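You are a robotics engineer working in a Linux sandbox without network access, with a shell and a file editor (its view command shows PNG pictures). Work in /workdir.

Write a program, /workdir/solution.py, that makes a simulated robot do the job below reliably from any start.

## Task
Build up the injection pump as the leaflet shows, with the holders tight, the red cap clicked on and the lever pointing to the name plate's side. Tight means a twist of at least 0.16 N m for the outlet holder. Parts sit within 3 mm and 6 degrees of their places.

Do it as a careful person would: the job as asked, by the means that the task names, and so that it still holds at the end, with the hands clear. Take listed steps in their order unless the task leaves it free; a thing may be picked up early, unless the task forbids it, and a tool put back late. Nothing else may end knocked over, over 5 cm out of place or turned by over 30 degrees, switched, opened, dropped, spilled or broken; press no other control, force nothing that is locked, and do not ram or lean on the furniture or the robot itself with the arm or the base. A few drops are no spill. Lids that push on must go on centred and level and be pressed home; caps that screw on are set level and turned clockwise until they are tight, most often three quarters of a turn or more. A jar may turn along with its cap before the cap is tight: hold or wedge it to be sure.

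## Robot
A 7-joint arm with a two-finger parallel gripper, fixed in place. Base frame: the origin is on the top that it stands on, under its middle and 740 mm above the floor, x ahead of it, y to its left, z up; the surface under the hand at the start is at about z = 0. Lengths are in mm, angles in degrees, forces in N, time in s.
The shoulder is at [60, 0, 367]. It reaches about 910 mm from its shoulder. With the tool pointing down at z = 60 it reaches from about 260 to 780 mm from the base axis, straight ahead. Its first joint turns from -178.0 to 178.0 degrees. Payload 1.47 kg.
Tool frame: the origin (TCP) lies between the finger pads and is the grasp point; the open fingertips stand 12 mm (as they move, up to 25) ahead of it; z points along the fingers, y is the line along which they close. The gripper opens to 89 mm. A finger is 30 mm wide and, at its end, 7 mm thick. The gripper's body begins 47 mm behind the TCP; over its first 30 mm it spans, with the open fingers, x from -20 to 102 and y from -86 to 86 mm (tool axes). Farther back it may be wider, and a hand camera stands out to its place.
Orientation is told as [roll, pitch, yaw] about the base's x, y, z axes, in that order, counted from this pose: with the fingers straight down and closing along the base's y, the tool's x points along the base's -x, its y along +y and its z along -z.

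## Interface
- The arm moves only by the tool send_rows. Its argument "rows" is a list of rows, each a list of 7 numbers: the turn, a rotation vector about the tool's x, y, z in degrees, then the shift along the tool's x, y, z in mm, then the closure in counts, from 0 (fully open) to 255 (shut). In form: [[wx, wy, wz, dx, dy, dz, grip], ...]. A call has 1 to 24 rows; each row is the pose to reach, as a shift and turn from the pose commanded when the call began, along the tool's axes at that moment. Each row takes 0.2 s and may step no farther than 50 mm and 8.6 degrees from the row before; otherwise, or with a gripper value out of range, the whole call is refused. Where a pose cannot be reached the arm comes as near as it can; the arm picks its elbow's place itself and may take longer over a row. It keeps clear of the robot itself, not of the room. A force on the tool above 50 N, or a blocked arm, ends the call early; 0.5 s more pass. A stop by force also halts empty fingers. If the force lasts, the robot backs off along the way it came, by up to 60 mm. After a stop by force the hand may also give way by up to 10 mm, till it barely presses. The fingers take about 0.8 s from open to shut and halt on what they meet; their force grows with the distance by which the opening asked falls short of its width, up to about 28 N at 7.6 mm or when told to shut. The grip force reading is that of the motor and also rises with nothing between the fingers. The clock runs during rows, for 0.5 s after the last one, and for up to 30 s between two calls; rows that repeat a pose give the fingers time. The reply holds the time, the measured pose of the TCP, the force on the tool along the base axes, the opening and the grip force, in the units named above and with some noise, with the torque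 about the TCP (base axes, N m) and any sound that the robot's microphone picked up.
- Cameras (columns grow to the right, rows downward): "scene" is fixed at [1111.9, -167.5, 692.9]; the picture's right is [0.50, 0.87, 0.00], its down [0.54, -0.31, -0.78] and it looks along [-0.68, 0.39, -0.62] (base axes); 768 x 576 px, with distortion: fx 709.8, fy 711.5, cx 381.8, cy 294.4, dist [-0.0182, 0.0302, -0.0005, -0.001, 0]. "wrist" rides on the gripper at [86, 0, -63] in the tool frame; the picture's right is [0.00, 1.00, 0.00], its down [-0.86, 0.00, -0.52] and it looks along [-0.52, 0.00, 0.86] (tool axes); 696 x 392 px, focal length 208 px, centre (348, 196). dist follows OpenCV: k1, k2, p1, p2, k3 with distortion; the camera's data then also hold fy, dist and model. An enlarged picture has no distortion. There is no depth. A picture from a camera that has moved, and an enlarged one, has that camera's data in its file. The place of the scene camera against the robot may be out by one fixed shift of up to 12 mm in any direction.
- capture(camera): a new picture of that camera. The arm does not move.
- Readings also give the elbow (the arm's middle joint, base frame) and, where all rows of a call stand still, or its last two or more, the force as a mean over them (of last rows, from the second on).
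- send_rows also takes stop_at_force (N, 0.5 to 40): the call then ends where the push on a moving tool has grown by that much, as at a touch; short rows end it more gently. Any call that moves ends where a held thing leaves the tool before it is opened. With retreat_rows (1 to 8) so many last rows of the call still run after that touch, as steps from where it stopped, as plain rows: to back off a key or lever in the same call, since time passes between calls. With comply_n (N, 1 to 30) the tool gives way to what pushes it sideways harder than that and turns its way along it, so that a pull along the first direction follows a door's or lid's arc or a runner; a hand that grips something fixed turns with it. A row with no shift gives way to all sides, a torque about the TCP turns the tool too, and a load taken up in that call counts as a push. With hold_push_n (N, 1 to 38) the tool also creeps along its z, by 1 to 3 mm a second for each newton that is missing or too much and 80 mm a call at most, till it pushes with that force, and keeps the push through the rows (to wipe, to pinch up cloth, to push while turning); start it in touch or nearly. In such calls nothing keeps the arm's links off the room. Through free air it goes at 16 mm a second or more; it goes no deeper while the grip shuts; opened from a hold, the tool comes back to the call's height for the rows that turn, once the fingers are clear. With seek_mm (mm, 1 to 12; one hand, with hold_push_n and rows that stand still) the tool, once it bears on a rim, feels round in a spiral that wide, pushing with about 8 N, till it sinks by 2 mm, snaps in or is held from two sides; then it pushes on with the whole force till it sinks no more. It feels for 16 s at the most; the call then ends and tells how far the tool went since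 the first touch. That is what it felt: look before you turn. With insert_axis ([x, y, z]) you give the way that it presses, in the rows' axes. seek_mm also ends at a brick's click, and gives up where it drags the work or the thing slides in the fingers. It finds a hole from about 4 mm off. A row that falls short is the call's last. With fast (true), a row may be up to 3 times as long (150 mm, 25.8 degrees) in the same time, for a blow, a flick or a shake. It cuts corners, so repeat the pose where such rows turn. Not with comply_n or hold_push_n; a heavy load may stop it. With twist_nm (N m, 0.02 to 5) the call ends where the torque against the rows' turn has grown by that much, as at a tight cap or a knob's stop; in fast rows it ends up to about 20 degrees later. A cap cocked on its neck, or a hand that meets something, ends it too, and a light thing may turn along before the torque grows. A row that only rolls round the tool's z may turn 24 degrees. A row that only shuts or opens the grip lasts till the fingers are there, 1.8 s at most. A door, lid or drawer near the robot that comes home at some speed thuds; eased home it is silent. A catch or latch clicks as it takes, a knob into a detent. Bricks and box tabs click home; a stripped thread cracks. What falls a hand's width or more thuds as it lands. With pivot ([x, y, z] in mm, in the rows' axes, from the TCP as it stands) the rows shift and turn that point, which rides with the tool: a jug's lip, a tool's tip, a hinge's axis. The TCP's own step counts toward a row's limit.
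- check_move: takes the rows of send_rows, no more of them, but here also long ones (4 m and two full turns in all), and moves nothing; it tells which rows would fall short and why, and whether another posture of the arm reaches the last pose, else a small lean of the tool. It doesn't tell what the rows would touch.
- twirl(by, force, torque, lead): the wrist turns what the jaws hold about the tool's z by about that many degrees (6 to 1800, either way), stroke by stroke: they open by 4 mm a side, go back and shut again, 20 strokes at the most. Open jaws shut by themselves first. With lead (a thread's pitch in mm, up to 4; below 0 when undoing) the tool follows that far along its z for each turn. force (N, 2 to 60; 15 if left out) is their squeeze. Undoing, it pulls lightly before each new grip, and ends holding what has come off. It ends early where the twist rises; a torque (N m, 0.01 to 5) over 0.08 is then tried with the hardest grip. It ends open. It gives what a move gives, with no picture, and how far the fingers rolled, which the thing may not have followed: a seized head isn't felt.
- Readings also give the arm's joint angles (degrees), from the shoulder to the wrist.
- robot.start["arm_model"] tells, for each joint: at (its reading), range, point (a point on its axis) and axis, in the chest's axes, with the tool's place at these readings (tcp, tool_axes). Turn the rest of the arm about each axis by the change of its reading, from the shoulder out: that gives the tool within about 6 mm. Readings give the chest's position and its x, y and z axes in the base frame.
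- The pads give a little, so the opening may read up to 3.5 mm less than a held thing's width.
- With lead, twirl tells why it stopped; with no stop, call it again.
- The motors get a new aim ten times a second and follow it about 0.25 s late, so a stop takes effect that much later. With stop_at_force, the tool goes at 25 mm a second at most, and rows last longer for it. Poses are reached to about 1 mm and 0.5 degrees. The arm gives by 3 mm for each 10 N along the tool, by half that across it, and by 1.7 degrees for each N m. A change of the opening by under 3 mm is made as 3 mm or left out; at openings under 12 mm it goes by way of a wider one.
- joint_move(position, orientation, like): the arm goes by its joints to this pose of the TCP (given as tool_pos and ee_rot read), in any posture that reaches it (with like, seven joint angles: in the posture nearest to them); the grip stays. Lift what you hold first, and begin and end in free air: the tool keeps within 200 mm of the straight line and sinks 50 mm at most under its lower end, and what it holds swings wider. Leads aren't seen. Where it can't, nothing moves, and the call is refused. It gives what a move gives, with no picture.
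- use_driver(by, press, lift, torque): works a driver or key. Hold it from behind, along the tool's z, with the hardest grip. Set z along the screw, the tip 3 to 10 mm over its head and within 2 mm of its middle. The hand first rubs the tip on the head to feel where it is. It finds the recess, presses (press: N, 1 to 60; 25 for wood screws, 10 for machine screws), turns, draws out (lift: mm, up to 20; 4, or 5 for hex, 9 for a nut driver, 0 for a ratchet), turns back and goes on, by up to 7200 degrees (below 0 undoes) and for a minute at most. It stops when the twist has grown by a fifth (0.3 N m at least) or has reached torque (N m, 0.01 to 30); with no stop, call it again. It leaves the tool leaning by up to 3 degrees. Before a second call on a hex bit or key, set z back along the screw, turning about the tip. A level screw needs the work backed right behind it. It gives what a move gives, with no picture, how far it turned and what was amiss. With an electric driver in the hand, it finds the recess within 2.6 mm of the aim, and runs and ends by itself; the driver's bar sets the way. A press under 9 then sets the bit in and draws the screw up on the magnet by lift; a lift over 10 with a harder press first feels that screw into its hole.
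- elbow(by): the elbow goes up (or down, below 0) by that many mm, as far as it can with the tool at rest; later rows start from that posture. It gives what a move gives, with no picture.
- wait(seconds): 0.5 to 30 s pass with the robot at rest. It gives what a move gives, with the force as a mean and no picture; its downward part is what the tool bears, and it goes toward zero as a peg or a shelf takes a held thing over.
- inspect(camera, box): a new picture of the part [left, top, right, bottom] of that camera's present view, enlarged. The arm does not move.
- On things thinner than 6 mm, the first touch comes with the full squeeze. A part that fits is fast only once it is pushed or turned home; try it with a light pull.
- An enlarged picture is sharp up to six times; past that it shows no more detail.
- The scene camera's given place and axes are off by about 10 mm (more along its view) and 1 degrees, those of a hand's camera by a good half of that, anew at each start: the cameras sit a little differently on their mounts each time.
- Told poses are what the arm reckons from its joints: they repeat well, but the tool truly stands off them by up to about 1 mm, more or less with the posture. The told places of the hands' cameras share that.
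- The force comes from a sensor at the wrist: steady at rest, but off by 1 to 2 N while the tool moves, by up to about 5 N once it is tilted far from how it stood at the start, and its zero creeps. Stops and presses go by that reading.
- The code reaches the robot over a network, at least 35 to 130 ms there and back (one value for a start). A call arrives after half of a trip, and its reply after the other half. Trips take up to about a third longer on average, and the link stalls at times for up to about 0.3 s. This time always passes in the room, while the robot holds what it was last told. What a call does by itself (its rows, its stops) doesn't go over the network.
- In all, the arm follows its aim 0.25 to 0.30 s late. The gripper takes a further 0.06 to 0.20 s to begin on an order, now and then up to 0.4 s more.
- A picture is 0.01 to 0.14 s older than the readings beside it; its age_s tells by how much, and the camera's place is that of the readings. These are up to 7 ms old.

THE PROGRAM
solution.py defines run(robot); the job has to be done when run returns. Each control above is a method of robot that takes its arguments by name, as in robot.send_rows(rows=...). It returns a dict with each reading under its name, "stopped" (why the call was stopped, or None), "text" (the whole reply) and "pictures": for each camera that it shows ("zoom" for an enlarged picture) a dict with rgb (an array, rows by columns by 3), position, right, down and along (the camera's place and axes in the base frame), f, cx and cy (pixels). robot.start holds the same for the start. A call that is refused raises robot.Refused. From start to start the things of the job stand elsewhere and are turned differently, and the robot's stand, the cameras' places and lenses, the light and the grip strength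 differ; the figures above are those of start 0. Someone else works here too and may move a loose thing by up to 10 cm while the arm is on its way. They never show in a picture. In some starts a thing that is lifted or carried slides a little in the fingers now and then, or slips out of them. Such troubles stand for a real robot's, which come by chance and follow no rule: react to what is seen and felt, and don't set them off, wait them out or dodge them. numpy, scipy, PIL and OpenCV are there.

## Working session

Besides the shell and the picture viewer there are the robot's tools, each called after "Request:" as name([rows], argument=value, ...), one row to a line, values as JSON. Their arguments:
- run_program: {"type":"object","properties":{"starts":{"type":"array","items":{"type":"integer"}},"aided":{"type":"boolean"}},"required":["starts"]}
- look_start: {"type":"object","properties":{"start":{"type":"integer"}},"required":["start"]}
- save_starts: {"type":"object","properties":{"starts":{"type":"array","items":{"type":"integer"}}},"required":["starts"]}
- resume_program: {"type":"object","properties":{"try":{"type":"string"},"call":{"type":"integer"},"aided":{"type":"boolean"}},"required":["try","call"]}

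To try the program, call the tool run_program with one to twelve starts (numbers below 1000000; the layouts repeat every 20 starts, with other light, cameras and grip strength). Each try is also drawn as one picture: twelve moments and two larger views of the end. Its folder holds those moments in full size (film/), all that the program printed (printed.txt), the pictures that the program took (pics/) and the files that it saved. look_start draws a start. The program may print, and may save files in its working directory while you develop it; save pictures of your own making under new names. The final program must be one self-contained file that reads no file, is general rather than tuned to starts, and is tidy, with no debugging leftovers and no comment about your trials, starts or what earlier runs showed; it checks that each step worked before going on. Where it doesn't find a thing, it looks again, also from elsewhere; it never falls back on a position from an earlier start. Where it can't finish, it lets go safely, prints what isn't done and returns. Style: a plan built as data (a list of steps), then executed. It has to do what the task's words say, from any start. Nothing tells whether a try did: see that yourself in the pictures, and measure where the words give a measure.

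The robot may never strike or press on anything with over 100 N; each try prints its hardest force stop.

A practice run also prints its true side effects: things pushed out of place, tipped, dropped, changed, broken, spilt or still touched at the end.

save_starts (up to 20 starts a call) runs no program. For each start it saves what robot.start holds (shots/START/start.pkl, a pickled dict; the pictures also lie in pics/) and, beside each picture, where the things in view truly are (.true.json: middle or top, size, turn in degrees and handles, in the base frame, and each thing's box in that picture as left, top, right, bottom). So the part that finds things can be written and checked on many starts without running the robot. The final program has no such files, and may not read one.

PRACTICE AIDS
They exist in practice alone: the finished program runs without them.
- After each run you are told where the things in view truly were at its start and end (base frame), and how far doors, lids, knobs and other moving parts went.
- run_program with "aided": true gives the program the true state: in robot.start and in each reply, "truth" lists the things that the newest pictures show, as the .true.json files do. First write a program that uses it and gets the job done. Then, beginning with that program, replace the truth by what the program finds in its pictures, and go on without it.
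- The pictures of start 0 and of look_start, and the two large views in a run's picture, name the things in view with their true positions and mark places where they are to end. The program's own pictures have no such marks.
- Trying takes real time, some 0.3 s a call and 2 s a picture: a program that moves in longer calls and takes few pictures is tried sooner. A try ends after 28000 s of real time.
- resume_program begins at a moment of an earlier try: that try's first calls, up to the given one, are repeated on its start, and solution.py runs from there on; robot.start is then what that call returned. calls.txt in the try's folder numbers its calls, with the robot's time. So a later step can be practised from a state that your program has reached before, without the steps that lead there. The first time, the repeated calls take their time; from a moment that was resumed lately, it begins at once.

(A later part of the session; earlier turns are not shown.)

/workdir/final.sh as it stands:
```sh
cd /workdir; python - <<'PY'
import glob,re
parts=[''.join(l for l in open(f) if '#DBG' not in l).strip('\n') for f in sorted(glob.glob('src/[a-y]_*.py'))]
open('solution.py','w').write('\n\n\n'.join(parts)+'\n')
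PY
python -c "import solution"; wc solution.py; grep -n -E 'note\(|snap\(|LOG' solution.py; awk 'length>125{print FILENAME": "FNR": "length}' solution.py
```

Request:
run_program(starts=[426,429,440,441,442,443,444,445,447,448,457,458])

```text
start 426: the program ran to its end; ended at 1452 s after 650 calls; force stops 0; side effects: none; picture: runs/048_start426/film.png
truly, at the start (base frame, mm): pumping element middle [642.0, -51.0, 26.0], turned 165.0 degrees; delivery valve middle [601.0, -173.0, 53.0], turned -47.0 degrees; delivery spring middle [564.0, -206.0, 57.0], turned -47.0 degrees; pumping element middle [471.0, -206.0, 26.0], turned 109.0 degrees; delivery valve middle [635.0, -209.0, 53.0], turned -47.0 degrees; delivery spring middle [598.0, -243.0, 57.0], turned -47.0 degrees; pumping element middle [796.0, -109.0, 26.0], turned 49.0 degrees; delivery valve middle [669.0, -246.0, 53.0], turned -47.0 degrees; delivery spring middle [632.0, -280.0, 57.0], turned -47.0 degrees; dipstick middle [563.0, -91.0, 8.0], turned 139.0 degrees; speed lever middle [305.0, -11.0, 8.0], turned -17.0 degrees; outlet holder middle [321.0, -245.0, 17.0], turned -153.0 degrees; outlet holder middle [439.0, -328.0, 17.0], turned -180.0 degrees; outlet holder middle [415.0, -88.0, 17.0], turned -170.0 degrees; breather cap middle [354.0, -45.0, 10.0], turned -121.0 degrees; leaflet middle [616.0, 173.0, 133.0], turned -43.0 degrees
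truly, at the end (base frame, mm): dipstick middle [356.0, 104.0, 60.0], turned 9.0 degrees; speed lever middle [497.0, -94.0, 79.0], turned -45.0 degrees; outlet holder middle [476.0, -16.0, 133.0], turned -104.0 degrees; outlet holder middle [435.0, 25.0, 133.0], turned -118.0 degrees; outlet holder middle [394.0, 66.0, 133.0], turned -177.0 degrees; breather cap middle [540.0, -52.0, 81.0], turned -138.0 degrees; leaflet middle [616.0, 173.0, 133.0], turned -43.0 degrees; pump parts block middle [617.0, -226.0, 27.0], turned -48.0 degrees; pump nut middle [216.0, 209.0, 90.0], turned -45.0 degrees
red cap: the part is not in the hand
The pump is built up.

start 429: the program ran to its end; ended at 1407 s after 622 calls; force stops 0; side effects: none; picture: runs/048_start429/film.png
truly, at the start (base frame, mm): pumping element middle [411.0, -65.0, 26.0], turned 116.0 degrees; delivery valve middle [609.0, -210.0, 53.0], turned -45.0 degrees; delivery spring middle [574.0, -245.0, 57.0], turned -45.0 degrees; pumping element middle [785.0, -174.0, 26.0], turned -83.0 degrees; delivery valve middle [645.0, -245.0, 53.0], turned -45.0 degrees; delivery spring middle [609.0, -280.0, 57.0], turned -45.0 degrees; pumping element middle [514.0, -233.0, 26.0], turned 30.0 degrees; delivery valve middle [680.0, -280.0, 53.0], turned -45.0 degrees; delivery spring middle [645.0, -315.0, 57.0], turned -45.0 degrees; dipstick middle [382.0, -180.0, 8.0], turned -17.0 degrees; speed lever middle [436.0, -334.0, 8.0], turned -116.0 degrees; outlet holder middle [312.0, -103.0, 17.0], turned -162.0 degrees; outlet holder middle [264.0, 31.0, 17.0], turned -50.0 degrees; outlet holder middle [412.0, -255.0, 17.0], turned 55.0 degrees; breather cap middle [606.0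, -93.0, 10.0], turned -25.0 degrees; pump nut middle [216.0, 209.0, 90.0], turned -45.0 degrees
truly, at the end (base frame, mm): dipstick middle [356.0, 104.0, 60.0], turned 2.0 degrees; speed lever middle [497.0, -94.0, 79.0], turned -44.0 degrees; outlet holder middle [435.0, 25.0, 133.0], turned -118.0 degrees; outlet holder middle [476.0, -16.0, 133.0], turned -89.0 degrees; outlet holder middle [394.0, 66.0, 133.0], turned 64.0 degrees; breather cap middle [540.0, -52.0, 81.0], turned 25.0 degrees; leaflet middle [679.0, 139.0, 133.0], turned -46.0 degrees; pump parts block middle [627.0, -263.0, 27.0], turned -45.0 degrees; pump nut middle [216.0, 209.0, 90.0], turned -45.0 degrees
outlet holder 3: the arm was stopped on its way: the held thing left the tool; the commanded pose is now the measured one
The pump is built up.

start 440: the program ran to its end; ended at 1354 s after 595 calls; force stops 0; side effects: none; picture: runs/048_start440/film.png
truly, at the start (base frame, mm): pumping element middle [610.0, 71.0, 26.0], turned 35.0 degrees; delivery valve middle [590.0, 325.0, 53.0], turned 0.0 degrees; delivery spring middle [590.0, 275.0, 57.0], turned 0.0 degrees; pumping element middle [754.0, 206.0, 26.0], turned 20.0 degrees; delivery valve middle [640.0, 325.0, 53.0], turned 0.0 degrees; delivery spring middle [640.0, 275.0, 57.0], turned 0.0 degrees; pumping element middle [441.0, 223.0, 26.0], turned -107.0 degrees; delivery valve middle [690.0, 325.0, 53.0], turned 0.0 degrees; delivery spring middle [690.0, 275.0, 57.0], turned 0.0 degrees; dipstick middle [751.0, 393.0, 8.0], turned -147.0 degrees; speed lever middle [194.0, 123.0, 8.0], turned 140.0 degrees; outlet holder middle [407.0, 44.0, 17.0], turned 89.0 degrees; outlet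 holder middle [311.0, 201.0, 17.0], turned 50.0 degrees; outlet holder middle [518.0, 408.0, 17.0], turned 94.0 degrees; breather cap middle [443.0, 427.0, 10.0], turned -33.0 degrees; pump parts block middle [640.0, 300.0, 27.0], turned 0.0 degrees
truly, at the end (base frame, mm): dipstick middle [228.0, 325.0, 60.0], turned 74.0 degrees; speed lever middle [468.0, 285.0, 79.0], turned 0.0 degrees; outlet holder middle [282.0, 325.0, 133.0], turned 161.0 degrees; outlet holder middle [340.0, 325.0, 133.0], turned -74.0 degrees; outlet holder middle [398.0, 325.0, 133.0], turned 17.0 degrees; breather cap middle [468.0, 345.0, 81.0], turned -33.0 degrees; pump parts block middle [640.0, 300.0, 27.0], turned 0.0 degrees; leaflet middle [357.0, 597.0, 133.0], turned 3.0 degrees; pump nut middle [55.0, 300.0, 90.0], turned 0.0 degrees
The pump is built up.

start 441: the program ran to its end; ended at 1446 s after 643 calls; force stops 0; side effects: none; picture: runs/048_start441/film.png
truly, at the start (base frame, mm): pumping element middle [567.0, 46.0, 26.0], turned -119.0 degrees; delivery valve middle [603.0, 289.0, 53.0], turned -4.0 degrees; delivery spring middle [600.0, 240.0, 57.0], turned -4.0 degrees; pumping element middle [495.0, 215.0, 26.0], turned 74.0 degrees; delivery valve middle [653.0, 286.0, 53.0], turned -4.0 degrees; delivery spring middle [649.0, 236.0, 57.0], turned -4.0 degrees; pumping element middle [554.0, 399.0, 26.0], turned 161.0 degrees; delivery valve middle [703.0, 282.0, 53.0], turned -4.0 degrees; delivery spring middle [699.0, 232.0, 57.0], turned -4.0 degrees; dipstick middle [675.0, 451.0, 8.0], turned 131.0 degrees; speed lever middle [732.0, 446.0, 8.0], turned 155.0 degrees; outlet holder middle [218.0, 184.0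, 17.0], turned -173.0 degrees; outlet holder middle [327.0, 199.0, 17.0], turned 24.0 degrees; outlet holder middle [445.0, 131.0, 17.0], turned -3.0 degrees; breather cap middle [506.0, 406.0, 10.0], turned -91.0 degrees; leaflet middle [404.0, 557.0, 133.0], turned -5.0 degrees
truly, at the end (base frame, mm): dipstick middle [228.0, 325.0, 60.0], turned 73.0 degrees; speed lever middle [468.0, 285.0, 79.0], turned 0.0 degrees; outlet holder middle [398.0, 325.0, 133.0], turned -89.0 degrees; outlet holder middle [340.0, 325.0, 133.0], turned -73.0 degrees; outlet holder middle [282.0, 325.0, 133.0], turned 90.0 degrees; breather cap middle [468.0, 345.0, 81.0], turned -64.0 degrees; leaflet middle [404.0, 557.0, 133.0], turned -5.0 degrees; pump parts block middle [651.0, 261.0, 27.0], turned -5.0 degrees; pump nut middle [55.0, 300.0, 90.0], turned 0.0 degrees
pumping element 1: the part did not come up with the hand
The pump is built up.

start 442: the program ran to its end; ended at 1438 s after 658 calls; force stops 0; side effects: none; picture: runs/048_start442/film.png
truly, at the start (base frame, mm): pumping element middle [639.0, 413.0, 26.0], turned -31.0 degrees; delivery valve middle [620.0, 318.0, 53.0], turned -3.0 degrees; delivery spring middle [618.0, 268.0, 57.0], turned -3.0 degrees; pumping element middle [616.0, 89.0, 26.0], turned -78.0 degrees; delivery valve middle [670.0, 316.0, 53.0], turned -3.0 degrees; delivery spring middle [668.0, 266.0, 57.0], turned -3.0 degrees; pumping element middle [442.0, 433.0, 26.0], turned 47.0 degrees; delivery valve middle [720.0, 313.0, 53.0], turned -3.0 degrees; delivery spring middle [718.0, 263.0, 57.0], turned -3.0 degrees; dipstick middle [763.0, 271.0, 8.0], turned -21.0 degrees; speed lever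 middle [337.0, 209.0, 8.0], turned -156.0 degrees; outlet holder middle [449.0, 131.0, 17.0], turned -142.0 degrees; outlet holder middle [508.0, 140.0, 17.0], turned 40.0 degrees; outlet holder middle [725.0, 114.0, 17.0], turned 169.0 degrees; breather cap middle [552.0, 229.0, 10.0], turned -147.0 degrees; pump nut middle [105.0, 300.0, 90.0], turned 0.0 degrees
truly, at the end (base frame, mm): dipstick middle [278.0, 325.0, 60.0], turned 154.0 degrees; speed lever middle [519.0, 285.0, 79.0], turned 1.0 degrees; outlet holder middle [332.0, 325.0, 133.0], turned -158.0 degrees; outlet holder middle [390.0, 325.0, 133.0], turned -89.0 degrees; outlet holder middle [448.0, 325.0, 133.0], turned -44.0 degrees; breather cap middle [518.0, 345.0, 81.0], turned 106.0 degrees; pump parts block middle [632.0, 293.0, 27.0], turned -4.0 degrees; leaflet middle [445.0, 576.0, 133.0], turned 4.0 degrees; pump nut middle [105.0, 300.0, 90.0], turned 0.0 degrees
The pump is built up.

start 443: the program ran to its end; ended at 1387 s after 609 calls; force stops 0; side effects: none; picture: runs/048_start443/film.png
truly, at the start (base frame, mm): pumping element middle [239.0, -363.0, 10.0], turned -89.0 degrees; delivery valve middle [330.0, -615.0, 53.0], turned -90.0 degrees; delivery spring middle [280.0, -615.0, 57.0], turned -90.0 degrees; pumping element middle [433.0, -745.0, 26.0], turned -93.0 degrees; delivery valve middle [331.0, -665.0, 53.0], turned -90.0 degrees; delivery spring middle [281.0, -665.0, 57.0], turned -90.0 degrees; pumping element middle [395.0, -533.0, 26.0], turned 38.0 degrees; delivery valve middle [331.0, -715.0, 53.0], turned -90.0 degrees; delivery spring middle [281.0, -715.0, 57.0], turned -90.0 degrees; dipstick middle [273.0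, -551.0, 8.0], turned -89.0 degrees; speed lever middle [150.0, -351.0, 8.0], turned 80.0 degrees; outlet holder middle [153.0, -452.0, 17.0], turned -73.0 degrees; outlet holder middle [49.0, -253.0, 17.0], turned 177.0 degrees; outlet holder middle [57.0, -574.0, 17.0], turned -90.0 degrees; breather cap middle [221.0, -223.0, 10.0], turned 177.0 degrees; pump nut middle [300.0, -55.0, 90.0], turned -90.0 degrees
truly, at the end (base frame, mm): dipstick middle [325.0, -228.0, 60.0], turned -41.0 degrees; speed lever middle [286.0, -468.0, 79.0], turned -91.0 degrees; outlet holder middle [325.0, -282.0, 133.0], turned 16.0 degrees; outlet holder middle [325.0, -398.0, 133.0], turned -165.0 degrees; outlet holder middle [325.0, -340.0, 133.0], turned -161.0 degrees; breather cap middle [345.0, -468.0, 81.0], turned 145.0 degrees; leaflet middle [555.0, -483.0, 133.0], turned -94.0 degrees; pump parts block middle [306.0, -665.0, 27.0], turned -90.0 degrees; pump nut middle [300.0, -55.0, 90.0], turned -90.0 degrees
The pump is built up.

start 444: the program ran to its end; ended at 1423 s after 636 calls; force stops 0; side effects: none; picture: runs/048_start444/film.png
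truly, at the start (base frame, mm): pumping element middle [457.0, 211.0, 26.0], turned -25.0 degrees; delivery valve middle [590.0, 325.0, 53.0], turned 0.0 degrees; delivery spring middle [590.0, 275.0, 57.0], turned 0.0 degrees; pumping element middle [637.0, 517.0, 26.0], turned -137.0 degrees; delivery valve middle [640.0, 325.0, 53.0], turned 0.0 degrees; delivery spring middle [640.0, 275.0, 57.0], turned 0.0 degrees; pumping element middle [639.0, 101.0, 26.0], turned 64.0 degrees; delivery valve middle [690.0, 325.0, 53.0], turned 0.0 degrees; delivery spring middle [690.0, 275.0, 57.0], turned 0.0 degrees; dipstick middle [747.0, 237.0, 8.0], turned -174.0 degrees; speed lever middle [553.0, 139.0, 8.0], turned 144.0 degrees; outlet holder middle [384.0, 191.0, 17.0], turned 79.0 degrees; outlet holder middle [259.0, 196.0, 17.0], turned 164.0 degrees; outlet holder middle [412.0, 404.0, 17.0], turned 171.0 degrees; breather cap middle [399.0, 109.0, 10.0], turned 46.0 degrees
truly, at the end (base frame, mm): dipstick middle [229.0, 325.0, 60.0], turned 78.0 degrees; speed lever middle [468.0, 285.0, 79.0], turned 0.0 degrees; outlet holder middle [282.0, 325.0, 133.0], turned 150.0 degrees; outlet holder middle [398.0, 325.0, 133.0], turned -74.0 degrees; outlet holder middle [340.0, 325.0, 133.0], turned -90.0 degrees; breather cap middle [468.0, 345.0, 81.0], turned -179.0 degrees; leaflet middle [375.0, 570.0, 133.0], turned 1.0 degrees; pump parts block middle [640.0, 300.0, 27.0], turned 0.0 degrees; pump nut middle [55.0, 300.0, 90.0], turned 0.0 degrees
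dipstick: the part did not come up with the hand
dipstick: the part is not in the hand
The pump is built up.

start 445: the program ran to its end; ended at 1407 s after 602 calls; force stops 0; side effects: none; picture: runs/048_start445/film.png
truly, at the start (base frame, mm): pumping element middle [806.0, 289.0, 26.0], turned 149.0 degrees; delivery valve middle [640.0, 277.0, 53.0], turned 1.0 degrees; delivery spring middle [641.0, 227.0, 57.0], turned 1.0 degrees; pumping element middle [568.0, -32.0, 26.0], turned -48.0 degrees; delivery valve middle [690.0, 278.0, 53.0], turned 1.0 degrees; delivery spring middle [691.0, 228.0, 57.0], turned 1.0 degrees; pumping element middle [495.0, 175.0, 26.0], turned -179.0 degrees; delivery valve middle [740.0, 279.0, 53.0], turned 1.0 degrees; delivery spring middle [741.0, 229.0, 57.0], turned 1.0 degrees; dipstick middle [471.0, 86.0, 8.0], turned -67.0 degrees; speed lever middle [553.0, 214.0, 8.0], turned -39.0 degrees; outlet holder middle [419.0, 105.0, 17.0], turned -68.0 degrees; outlet holder middle [478.0, 46.0, 17.0], turned 168.0 degrees; outlet holder middle [458.0, 354.0, 17.0], turned 124.0 degrees; breather cap middle [619.0, 95.0, 10.0], turned 38.0 degrees; leaflet middle [510.0, 500.0, 133.0], turned 0.0 degrees
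truly, at the end (base frame, mm): dipstick middle [278.0, 275.0, 60.0], turned 154.0 degrees; speed lever middle [518.0, 235.0, 79.0], turned 0.0 degrees; outlet holder middle [390.0, 275.0, 133.0], turned -74.0 degrees; outlet holder middle [332.0, 275.0, 133.0], turned -82.0 degrees; outlet holder middle [448.0, 275.0, 133.0], turned -44.0 degrees; breather cap middle [518.0, 295.0, 81.0], turned 50.0 degrees; leaflet middle [510.0, 500.0, 133.0], turned 0.0 degrees; pump parts block middle [691.0, 253.0, 27.0], turned 1.0 degrees; pump nut middle [105.0, 250.0, 90.0], turned 0.0 degrees
The pump is built up.

start 447: the program ran to its end; ended at 1433 s after 630 calls; force stops 0; side effects: none; picture: runs/048_start447/film.png
truly, at the start (base frame, mm): pumping element middle [658.0, 111.0, 26.0], turned -56.0 degrees; delivery valve middle [640.0, 325.0, 53.0], turned 0.0 degrees; delivery spring middle [640.0, 275.0, 57.0], turned 0.0 degrees; pumping element middle [637.0, 171.0, 26.0], turned -105.0 degrees; delivery valve middle [690.0, 325.0, 53.0], turned 0.0 degrees; delivery spring middle [690.0, 275.0, 57.0], turned 0.0 degrees; pumping element middle [736.0, 483.0, 26.0], turned 174.0 degrees; delivery valve middle [740.0, 325.0, 53.0], turned 0.0 degrees; delivery spring middle [740.0, 275.0, 57.0], turned 0.0 degrees; dipstick middle [420.0, 218.0, 8.0], turned -89.0 degrees; speed lever middle [535.0, 85.0, 8.0], turned -149.0 degrees; outlet holder middle [285.0, 230.0, 17.0], turned -38.0 degrees; outlet holder middle [282.0, 135.0, 17.0], turned 32.0 degrees; outlet holder middle [384.0, 142.0, 17.0], turned -111.0 degrees; breather cap middle [493.0, 214.0, 10.0], turned -18.0 degrees; pump nut middle [105.0, 300.0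, 90.0], turned 0.0 degrees
truly, at the end (base frame, mm): dipstick middle [278.0, 325.0, 60.0], turned 62.0 degrees; speed lever middle [519.0, 285.0, 79.0], turned 3.0 degrees; outlet holder middle [390.0, 325.0, 133.0], turned -73.0 degrees; outlet holder middle [448.0, 325.0, 133.0], turned -44.0 degrees; outlet holder middle [332.0, 325.0, 133.0], turned -87.0 degrees; breather cap middle [518.0, 345.0, 81.0], turned -1.0 degrees; leaflet middle [449.0, 527.0, 133.0], turned 1.0 degrees; pump parts block middle [690.0, 300.0, 27.0], turned 0.0 degrees; pump nut middle [105.0, 300.0, 90.0], turned 0.0 degrees
The pump is built up.

start 448: the program ran to its end; ended at 1312 s after 613 calls; force stops 0; side effects: none; picture: runs/048_start448/film.png
truly, at the start (base frame, mm): pumping element middle [531.0, 327.0, 26.0], turned 155.0 degrees; delivery valve middle [590.0, 275.0, 53.0], turned 0.0 degrees; delivery spring middle [590.0, 225.0, 57.0], turned 0.0 degrees; pumping element middle [727.0, 390.0, 26.0], turned 35.0 degrees; delivery valve middle [640.0, 275.0, 53.0], turned 0.0 degrees; delivery spring middle [640.0, 225.0, 57.0], turned 0.0 degrees; pumping element middle [719.0, 85.0, 26.0], turned -130.0 degrees; delivery valve middle [690.0, 275.0, 53.0], turned 0.0 degrees; delivery spring middle [690.0, 225.0, 57.0], turned 0.0 degrees; dipstick middle [576.0, 151.0, 40.0], turned 54.0 degrees; speed lever middle [521.0, 121.0, 8.0], turned 9.0 degrees; outlet holder middle [396.0, 156.0, 17.0], turned -17.0 degrees; outlet holder middle [298.0, 193.0, 17.0], turned -110.0 degrees; outlet holder middle [403.0, 12.0, 17.0], turned -135.0 degrees; breather cap middle [332.0, 78.0, 10.0], turned 101.0 degrees; leaflet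 middle [384.0, 475.0, 133.0], turned 1.0 degrees
truly, at the end (base frame, mm): dipstick middle [228.0, 275.0, 60.0], turned -154.0 degrees; speed lever middle [469.0, 235.0, 79.0], turned 2.0 degrees; outlet holder middle [282.0, 275.0, 133.0], turned -84.0 degrees; outlet holder middle [398.0, 275.0, 133.0], turned -86.0 degrees; outlet holder middle [340.0, 275.0, 133.0], turned -73.0 degrees; breather cap middle [468.0, 295.0, 81.0], turned -110.0 degrees; leaflet middle [384.0, 475.0, 133.0], turned 1.0 degrees; pump parts block middle [640.0, 250.0, 27.0], turned 0.0 degrees; pump nut middle [55.0, 250.0, 90.0], turned 0.0 degrees
lever: the part is not in the hand
The pump is built up.

start 457: the program ran to its end; ended at 1349 s after 605 calls; force stops 0; side effects: none; picture: runs/048_start457/film.png
truly, at the start (base frame, mm): pumping element middle [622.0, 150.0, 26.0], turned 159.0 degrees; delivery valve middle [590.0, 325.0, 53.0], turned 0.0 degrees; delivery spring middle [590.0, 275.0, 57.0], turned 0.0 degrees; pumping element middle [700.0, 498.0, 26.0], turned -159.0 degrees; delivery valve middle [640.0, 325.0, 53.0], turned 0.0 degrees; delivery spring middle [640.0, 275.0, 57.0], turned 0.0 degrees; pumping element middle [611.0, 47.0, 26.0], turned -34.0 degrees; delivery valve middle [690.0, 325.0, 53.0], turned 0.0 degrees; delivery spring middle [690.0, 275.0, 57.0], turned 0.0 degrees; dipstick middle [769.0, 259.0, 8.0], turned -109.0 degrees; speed lever middle [321.0, 52.0, 8.0], turned -113.0 degrees; outlet holder middle [415.0, 192.0, 17.0], turned -147.0 degrees; outlet holder middle [520.0, 183.0, 17.0], turned 55.0 degrees; outlet holder middle [177.0, 224.0, 17.0], turned 13.0 degrees; breather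 cap middle [235.0, 168.0, 10.0], turned -88.0 degrees; leaflet middle [349.0, 552.0, 133.0], turned 5.0 degrees
truly, at the end (base frame, mm): dipstick middle [228.0, 325.0, 60.0], turned 70.0 degrees; speed lever middle [468.0, 285.0, 79.0], turned 1.0 degrees; outlet holder middle [282.0, 325.0, 133.0], turned -88.0 degrees; outlet holder middle [340.0, 325.0, 133.0], turned -74.0 degrees; outlet holder middle [398.0, 325.0, 133.0], turned -75.0 degrees; breather cap middle [468.0, 345.0, 81.0], turned 2.0 degrees; leaflet middle [349.0, 552.0, 133.0], turned 5.0 degrees; pump parts block middle [640.0, 300.0, 27.0], turned 0.0 degrees; pump nut middle [55.0, 300.0, 90.0], turned 0.0 degrees
The pump is built up.

start 458: the program ran to its end; ended at 1403 s after 694 calls; force stops 0; side effects: none; picture: runs/048_start458/film.png
truly, at the start (base frame, mm): pumping element middle [462.0, 335.0, 26.0], turned 151.0 degrees; delivery valve middle [525.0, 291.0, 53.0], turned 1.0 degrees; delivery spring middle [526.0, 241.0, 57.0], turned 1.0 degrees; pumping element middle [389.0, 341.0, 26.0], turned 63.0 degrees; delivery valve middle [575.0, 292.0, 53.0], turned 1.0 degrees; delivery spring middle [576.0, 242.0, 57.0], turned 1.0 degrees; pumping element middle [674.0, 101.0, 26.0], turned -108.0 degrees; delivery valve middle [625.0, 293.0, 53.0], turned 1.0 degrees; delivery spring middle [626.0, 243.0, 57.0], turned 1.0 degrees; dipstick middle [445.0, 64.0, 8.0], turned 48.0 degrees; speed lever middle [563.0, 89.0, 8.0], turned -50.0 degrees; outlet holder middle [192.0, 94.0, 17.0], turned 179.0 degrees; outlet holder middle [318.0, 128.0, 17.0], turned -36.0 degrees; outlet holder middle [342.0, 72.0, 17.0], turned -59.0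 degrees; breather cap middle [413.0, 143.0, 10.0], turned 85.0 degrees; leaflet middle [310.0, 506.0, 133.0], turned 7.0 degrees
truly, at the end (base frame, mm): dipstick middle [178.0, 275.0, 60.0], turned 48.0 degrees; speed lever middle [418.0, 235.0, 79.0], turned 1.0 degrees; outlet holder middle [348.0, 275.0, 133.0], turned -72.0 degrees; outlet holder middle [290.0, 275.0, 133.0], turned -69.0 degrees; outlet holder middle [232.0, 275.0, 133.0], turned 91.0 degrees; breather cap middle [418.0, 295.0, 81.0], turned 102.0 degrees; leaflet middle [310.0, 506.0, 133.0], turned 7.0 degrees; pump parts block middle [576.0, 267.0, 27.0], turned 1.0 degrees; pump nut middle [5.0, 250.0, 90.0], turned 0.0 degrees
pumping element 1: the part did not come up with the hand
delivery spring 2: the arm was stopped on its way: the held thing left the tool; the commanded pose is now the measured one
The pump is built up.
```

```bash
cd /workdir; for d in runs/048_start*; do echo "== $d $(grep -c TROUBLE $d/log.txt) $(grep -E 'wall|SLOW|surplus' $d/log.txt | tr '\n' ';')"; grep -E " twirl | press " $d/log.txt | cut -c1-150; done | head -120
```

```text
== runs/048_start426 1  165 SLOW plan 41 s; 580 SLOW plan 98 s; 646 wall 2036 s;
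 375 twirl None 1060.0 7 [-0.06, -0.01, 0.01]
 376 twirl the twist at the wrist rose to the torque asked for 309.0 4 [-0.02, 0.0, 0.0]
 418 twirl None 1030.0 7 [-0.01, 0.04, 0.02]
 419 twirl the twist at the wrist rose to the torque asked for 412.0 5 [0.03, 0.08, 0.02]
 462 twirl None 1040.0 7 [0.0, 0.03, 0.01]
 463 twirl the twist at the wrist rose to the torque asked for 386.0 5 [0.02, 0.05, 0.01]
 575 press [ 0.74  0.38 -0.45] [-13.2, 1.4, 30.7] False snap
== runs/048_start429 1  157 SLOW plan 47 s; 580 SLOW plan 50 s; 621 wall 1942 s;
 370 twirl None 1060.0 7 [0.04, -0.01, 0.01]
 371 twirl the twist at the wrist rose to the torque asked for 309.0 4 [0.03, 0.0, 0.01]
 419 twirl None 1030.0 7 [0.02, 0.03, 0.01]
 420 twirl the twist at the wrist rose to the torque asked for 411.0 5 [0.05, 0.03, 0.01]
 511 twirl None 1010.0 7 [-0.02, 0.03, 0.01]
 512 twirl the twist at the wrist rose to the torque asked for 437.0 5 [-0.02, 0.02, 0.0]
 575 press [ 0.97 -0.12 -1.17] [-13.6, 1.9, 30.6] False snap
== runs/048_start440 0  594 wall 1749 s;
 357 twirl None 1090.0 7 [-0.01, -0.03, 0.01]
 358 twirl the twist at the wrist rose to the torque asked for 309.0 4 [-0.06, -0.02, 0.01]
 405 twirl None 1040.0 7 [-0.03, -0.01, 0.01]
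 406 twirl the twist at the wrist rose to the torque asked for 402.0 5 [-0.04, -0.03, 0.01]
 452 twirl None 1050.0 7 [-0.08, 0.04, 0.0]
 453 twirl the twist at the wrist rose to the torque asked for 362.0 5 [-0.07, 0.03, 0.0]
 528 press [ 0.37  0.85 -0.69] [-11.5, -9.6, 28.8] False snap
== runs/048_start441 1  582 SLOW plan 57 s; 643 wall 1974 s;
 417 twirl None 1060.0 7 [-0.1, -0.06, -0.01]
 418 twirl the twist at the wrist rose to the torque asked for 363.0 5 [-0.08, -0.07, 0.0]
 467 twirl None 1040.0 7 [-0.06, -0.04, -0.02]
 468 twirl the twist at the wrist rose to the torque asked for 402.0 5 [-0.08, -0.05, -0.02]
 509 twirl None 1050.0 7 [-0.13, -0.14, -0.01]
 510 twirl the twist at the wrist rose to the torque asked for 386.0 5 [-0.08, -0.06, -0.01]
 577 press [ 0.75  0.59 -2.36] [-10.6, -7.8, 28.2] False snap
== runs/048_start442 0  598 SLOW plan 55 s; 620 SLOW plan 44 s; 657 wall 1968 s;
 374 twirl None 1070.0 7 [-0.15, 0.11, 0.0]
 375 twirl the twist at the wrist rose to the torque asked for 375.0 5 [-0.14, 0.16, 0.0]
 415 twirl None 1050.0 7 [-0.1, 0.15, 0.0]
 416 twirl the twist at the wrist rose to the torque asked for 402.0 5 [-0.12, 0.1, 0.01]
 463 twirl None 1050.0 7 [-0.13, 0.16, 0.0]
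 464 twirl the twist at the wrist rose to the torque asked for 386.0 5 [-0.07, 0.14, 0.0]
 532 press [ 0.23 -0.13 -1.3 ] [-11.5, -9.2, 27.2] False snap
== runs/048_start443 0  114 SLOW plan 57 s; 167 SLOW plan 56 s; 539 SLOW plan 83 s; 599 wall 1904 s;
 371 twirl None 1070.0 7 [0.02, 0.02, 0.01]
 372 twirl the twist at the wrist rose to the torque asked for 310.0 4 [-0.01, 0.03, 0.0]
 412 twirl None 1020.0 7 [-0.02, 0.04, 0.0]
 413 twirl the twist at the wrist rose to the torque asked for 350.0 4 [-0.02, 0.05, 0.01]
 458 twirl None 1210.0 7 [-0.05, 0.01, 0.0]
 459 twirl the twist at the wrist rose to the torque asked for 212.0 4 [0.0, 0.0, 0.01]
 534 press [-0.   -0.53 -1.04] [-7.5, 12.4, 28.1] False snap
== runs/048_start444 2  563 SLOW plan 67 s; 583 SLOW plan 43 s; 636 wall 1899 s;
 372 twirl None 1090.0 7 [0.08, 0.0, -0.01]
 373 twirl the twist at the wrist rose to the torque asked for 352.0 5 [0.08, -0.04, -0.02]
 416 twirl None 1040.0 7 [0.06, 0.0, -0.02]
 417 twirl the twist at the wrist rose to the torque asked for 401.0 5 [0.13, -0.02, -0.02]
 463 twirl None 1050.0 7 [0.14, -0.06, -0.01]
 464 twirl the twist at the wrist rose to the torque asked for 386.0 5 [0.1, -0.07, 0.0]
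 536 press [ 0.4   0.38 -2.47] [-10.0, -8.8, 27.4] False snap
== runs/048_start445 0  162 SLOW plan 47 s; 562 SLOW plan 50 s; 600 wall 1947 s;
 363 twirl None 1040.0 7 [0.08, -0.08, 0.0]
 364 twirl the twist at the wrist rose to the torque asked for 391.0 5 [0.06, -0.05, -0.01]
 410 twirl None 1040.0 7 [0.07, -0.04, 0.01]
 411 twirl the twist at the wrist rose to the torque asked for 387.0 5 [0.09, -0.08, 0.0]
 496 twirl None 1030.0 7 [0.16, -0.06, 0.01]
 497 twirl the twist at the wrist rose to the torque asked for 416.0 5 [0.12, -0.07, 0.0]
 557 press [ 0.18 -0.19 -5.98] [-14.0, -9.9, 30.1] False snap
== runs/048_start447 0  160 SLOW plan 56 s; 564 SLOW plan 51 s; 587 SLOW plan 48 s; 629 wall 1934 s;
 393 twirl None 1030.0 7 [0.0, -0.09, 0.0]
 394 twirl the twist at the wrist rose to the torque asked for 413.0 5 [0.0, -0.07, 0.0]
 442 twirl None 1020.0 7 [0.04, -0.04, 0.01]
 443 twirl the twist at the wrist rose to the torque asked for 376.0 5 [0.06, -0.08, 0.01]
 486 twirl None 1050.0 7 [0.08, -0.05, 0.0]
 487 twirl the twist at the wrist rose to the torque asked for 385.0 5 [0.08, -0.05, 0.0]
 559 press [0.68 0.55 0.03] [-13.4, -8.9, 28.5] False snap
== runs/048_start448 1  612 wall 1770 s;
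 380 twirl None 1030.0 7 [0.02, -0.01, -0.02]
 381 twirl the twist at the wrist rose to the torque asked for 396.0 5 [0.04, -0.01, -0.03]
 430 twirl None 1040.0 7 [0.06, -0.01, -0.03]
 431 twirl the twist at the wrist rose to the torque asked for 387.0 5 [0.07, 0.0, -0.03]
 484 twirl None 1050.0 7 [0.05, 0.03, -0.03]
 485 twirl the twist at the wrist rose to the torque asked for 386.0 5 [0.03, 0.01, -0.03]
 566 press [ 0.5   0.31 -1.71] [-12.3, -9.2, 30.4] False snap
== runs/048_start457 0  157 SLOW plan 45 s; 566 SLOW plan 57 s; 603 wall 1801 s;
 364 twirl None 1030.0 7 [0.07, 0.04, 0.0]
 365 twirl the twist at the wrist rose to the torque asked for 401.0 5 [0.07, 0.0, -0.01]
 412 twirl None 1040.0 7 [0.05, 0.01, 0.0]
 413 twirl the twist at the wrist rose to the torque asked for 401.0 5 [0.07, 0.03, -0.01]
 457 twirl None 1210.0 7 [0.06, 0.04, -0.01]
 458 twirl the twist at the wrist rose to the torque asked for 246.0 4 [0.04, 0.04, -0.02]
 535 press [ 0.17 -0.04 -1.4 ] [-11.8, -10.6, 29.3] False snap
== runs/048_start458 2  650 SLOW plan 46 s; 693 wall 1937 s;
 474 twirl None 1090.0 7 [-0.01, 0.01, 0.0]
 475 twirl the twist at the wrist rose to the torque asked for 308.0 4 [0.03, 0.0, 0.01]
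 527 twirl None 1010.0 7 [0.04, -0.01, 0.01]
 528 twirl the twist at the wrist rose to the torque asked for 411.0 5 [0.05, 0.0, 0.01]
 574 twirl None 1040.0 7 [0.03, -0.01, 0.0]
 575 twirl the twist at the wrist rose to the torque asked for 410.0 5 [0.01, -0.02, 0.01]
 645 press [ 0.22 -0.25 -1.47] [-12.2, -11.1, 31.5] False snap
```

View /workdir/runs/048_start458/film.png

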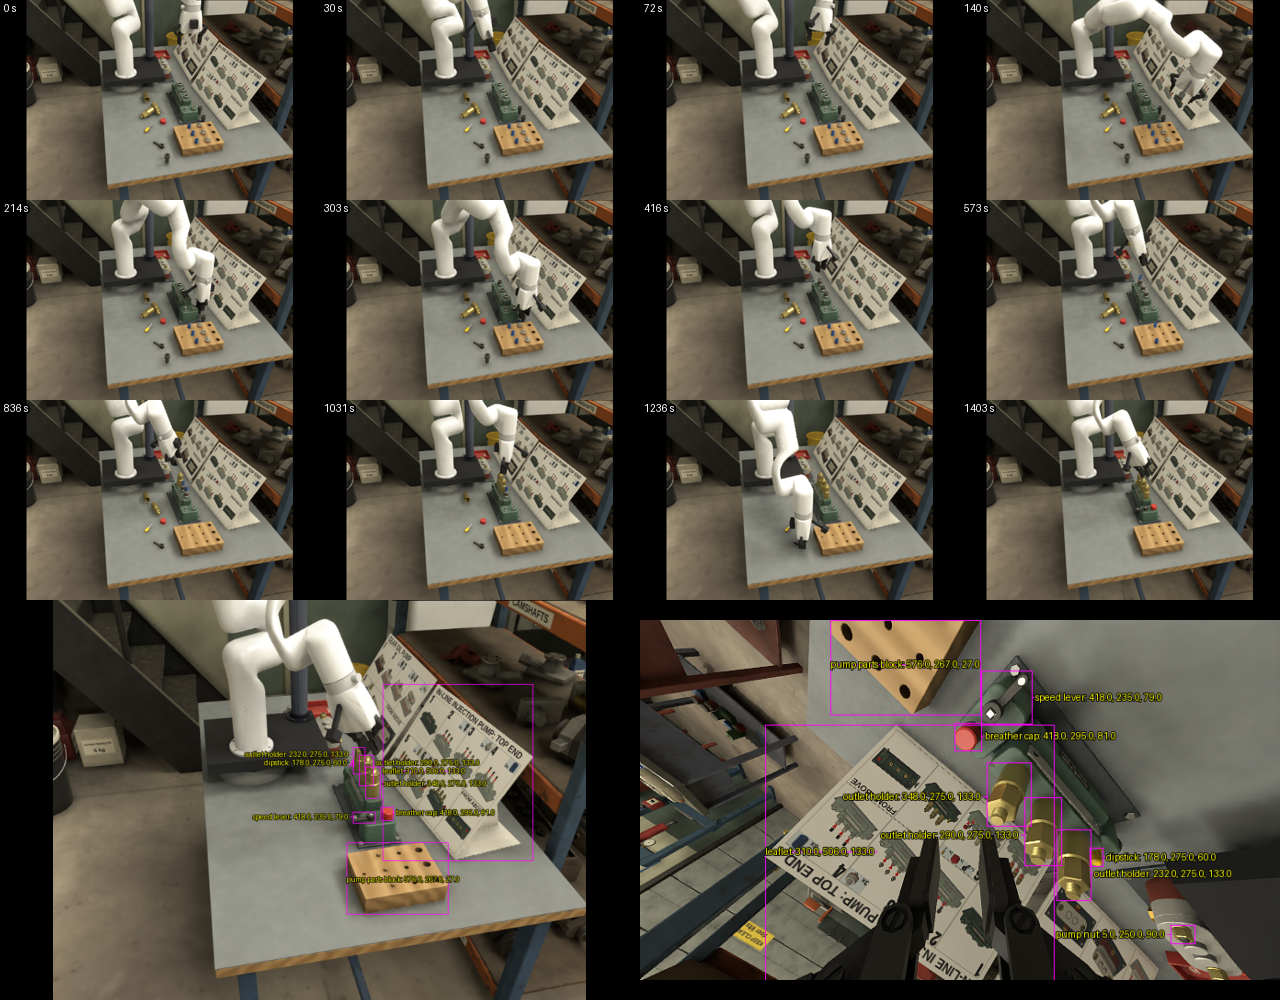

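```bash
cd /workdir && sh final.sh; python -m pyflakes solution.py 2>&1 | head; grep -n -i -E "open\(|pickle|truth|start [0-9]|trial|debug|TODO" solution.py; grep -n "print(" solution.py; python - <<'EOF'
import ast,re,collections
s=open('/workdir/solution.py').read();t=ast.parse(s)
names=[n.name for n in ast.walk(t) if isinstance(n,(ast.FunctionDef,ast.ClassDef))]+[x.id for n in t.body if isinstance(n,ast.Assign) for tg in n.targets for x in ast.walk(tg) if isinstance(x,ast.Name)]
print('used once:',[n for n in set(names) if len(re.findall(r'\b'+n+r'\b',s))<2])
for f in ast.walk(t):
    if isinstance(f,ast.FunctionDef):
        st={n.id for n in ast.walk(f) if isinstance(n,ast.Name) and isinstance(n.ctx,ast.Store)};ld={n.id for n in ast.walk(f) if isinstance(n,ast.Name) and isinstance(n.ctx,ast.Load)}
        un=st-ld-{'_'};ua={a.arg for a in f.args.args}-ld-{'self'}
        if un or ua: print(f.name,un,ua)
EOF
grep -n -B3 -A1 '^# ---' solution.py | head -80
```

```text
  2063  12253 104160 solution.py
python3.13: No module named pyflakes
2053:                print(f"{step.name}: {trouble}")
2063:    print(f"Not done: {', '.join(undone)}." if undone else "The pump is built up.")
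used once: ['run']
edges set() {'eye'}
24-    """A step did not work out; it may be tried again."""
25-
26-
27:# ------------------------------------------------------------------ poses
28-
--
84-    return np.linspace(low, high, int(np.ceil(abs(high - low) / spacing)) + 1)
85-
86-
87:# ----------------------------------------------------------------- solids
88-
--
256-    return (distance(things, rays, far=0.5) < -0.15).any(1)
257-
258-
259:# ----------------------------------------------------------------- vision
260-
--
472-    return share, fitted
473-
474-
475:# ---------------------------------------------------------- hand and arm
476-
--
776-            self.travel(self.kinematics.forward(posture[None])[0][0], posture)
777-
778-
779:# ------------------------------------------------- the pump and its bench
780-# Pump axes: the origin is on the bench under the middle port, x points to the
--
811-WOOD = (0.25, -0.33)
812-
813-
814:# --------------------------------------------------------------- the parts
815-# Every part has its origin at its lower end and z upward, as it sits in the pump.
--
905-STATIONS = [(kind, shift(x, y, z)) for kind, y, z in ((VALVE, 25, 37), (SPRING, -25, 46)) for x in (-50, 0, 50)]
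906-
907-
908:# ------------------------------------------------------- the wrist camera
909-
--
1004-        yield spot
1005-
1006-
1007:# ------------------------------------------------------------------ the job
1008-
--
1024-         Step("dipstick", DIPSTICK, shift(*DIPSTICK_HOLE, 28))]
1025-
1026-
1027:# --------------------------------------------- what is where on the bench
1028-
--
1403-        self.survey()
1404-
1405-
1406:# ------------------------------------------------------ choosing the grips
1407-
--
1645-    spare: float = 1.0  # how much room is kept there while the part is not in the hand yet
1646-
1647-
1648:# ---------------------------------------------------------- doing the job
1649-
```

```bash
cd /workdir && cp solution.py final_049.py && md5sum solution.py
```

```text
e72912abeaa047e14b3cef5b7a4b9559  solution.py
```

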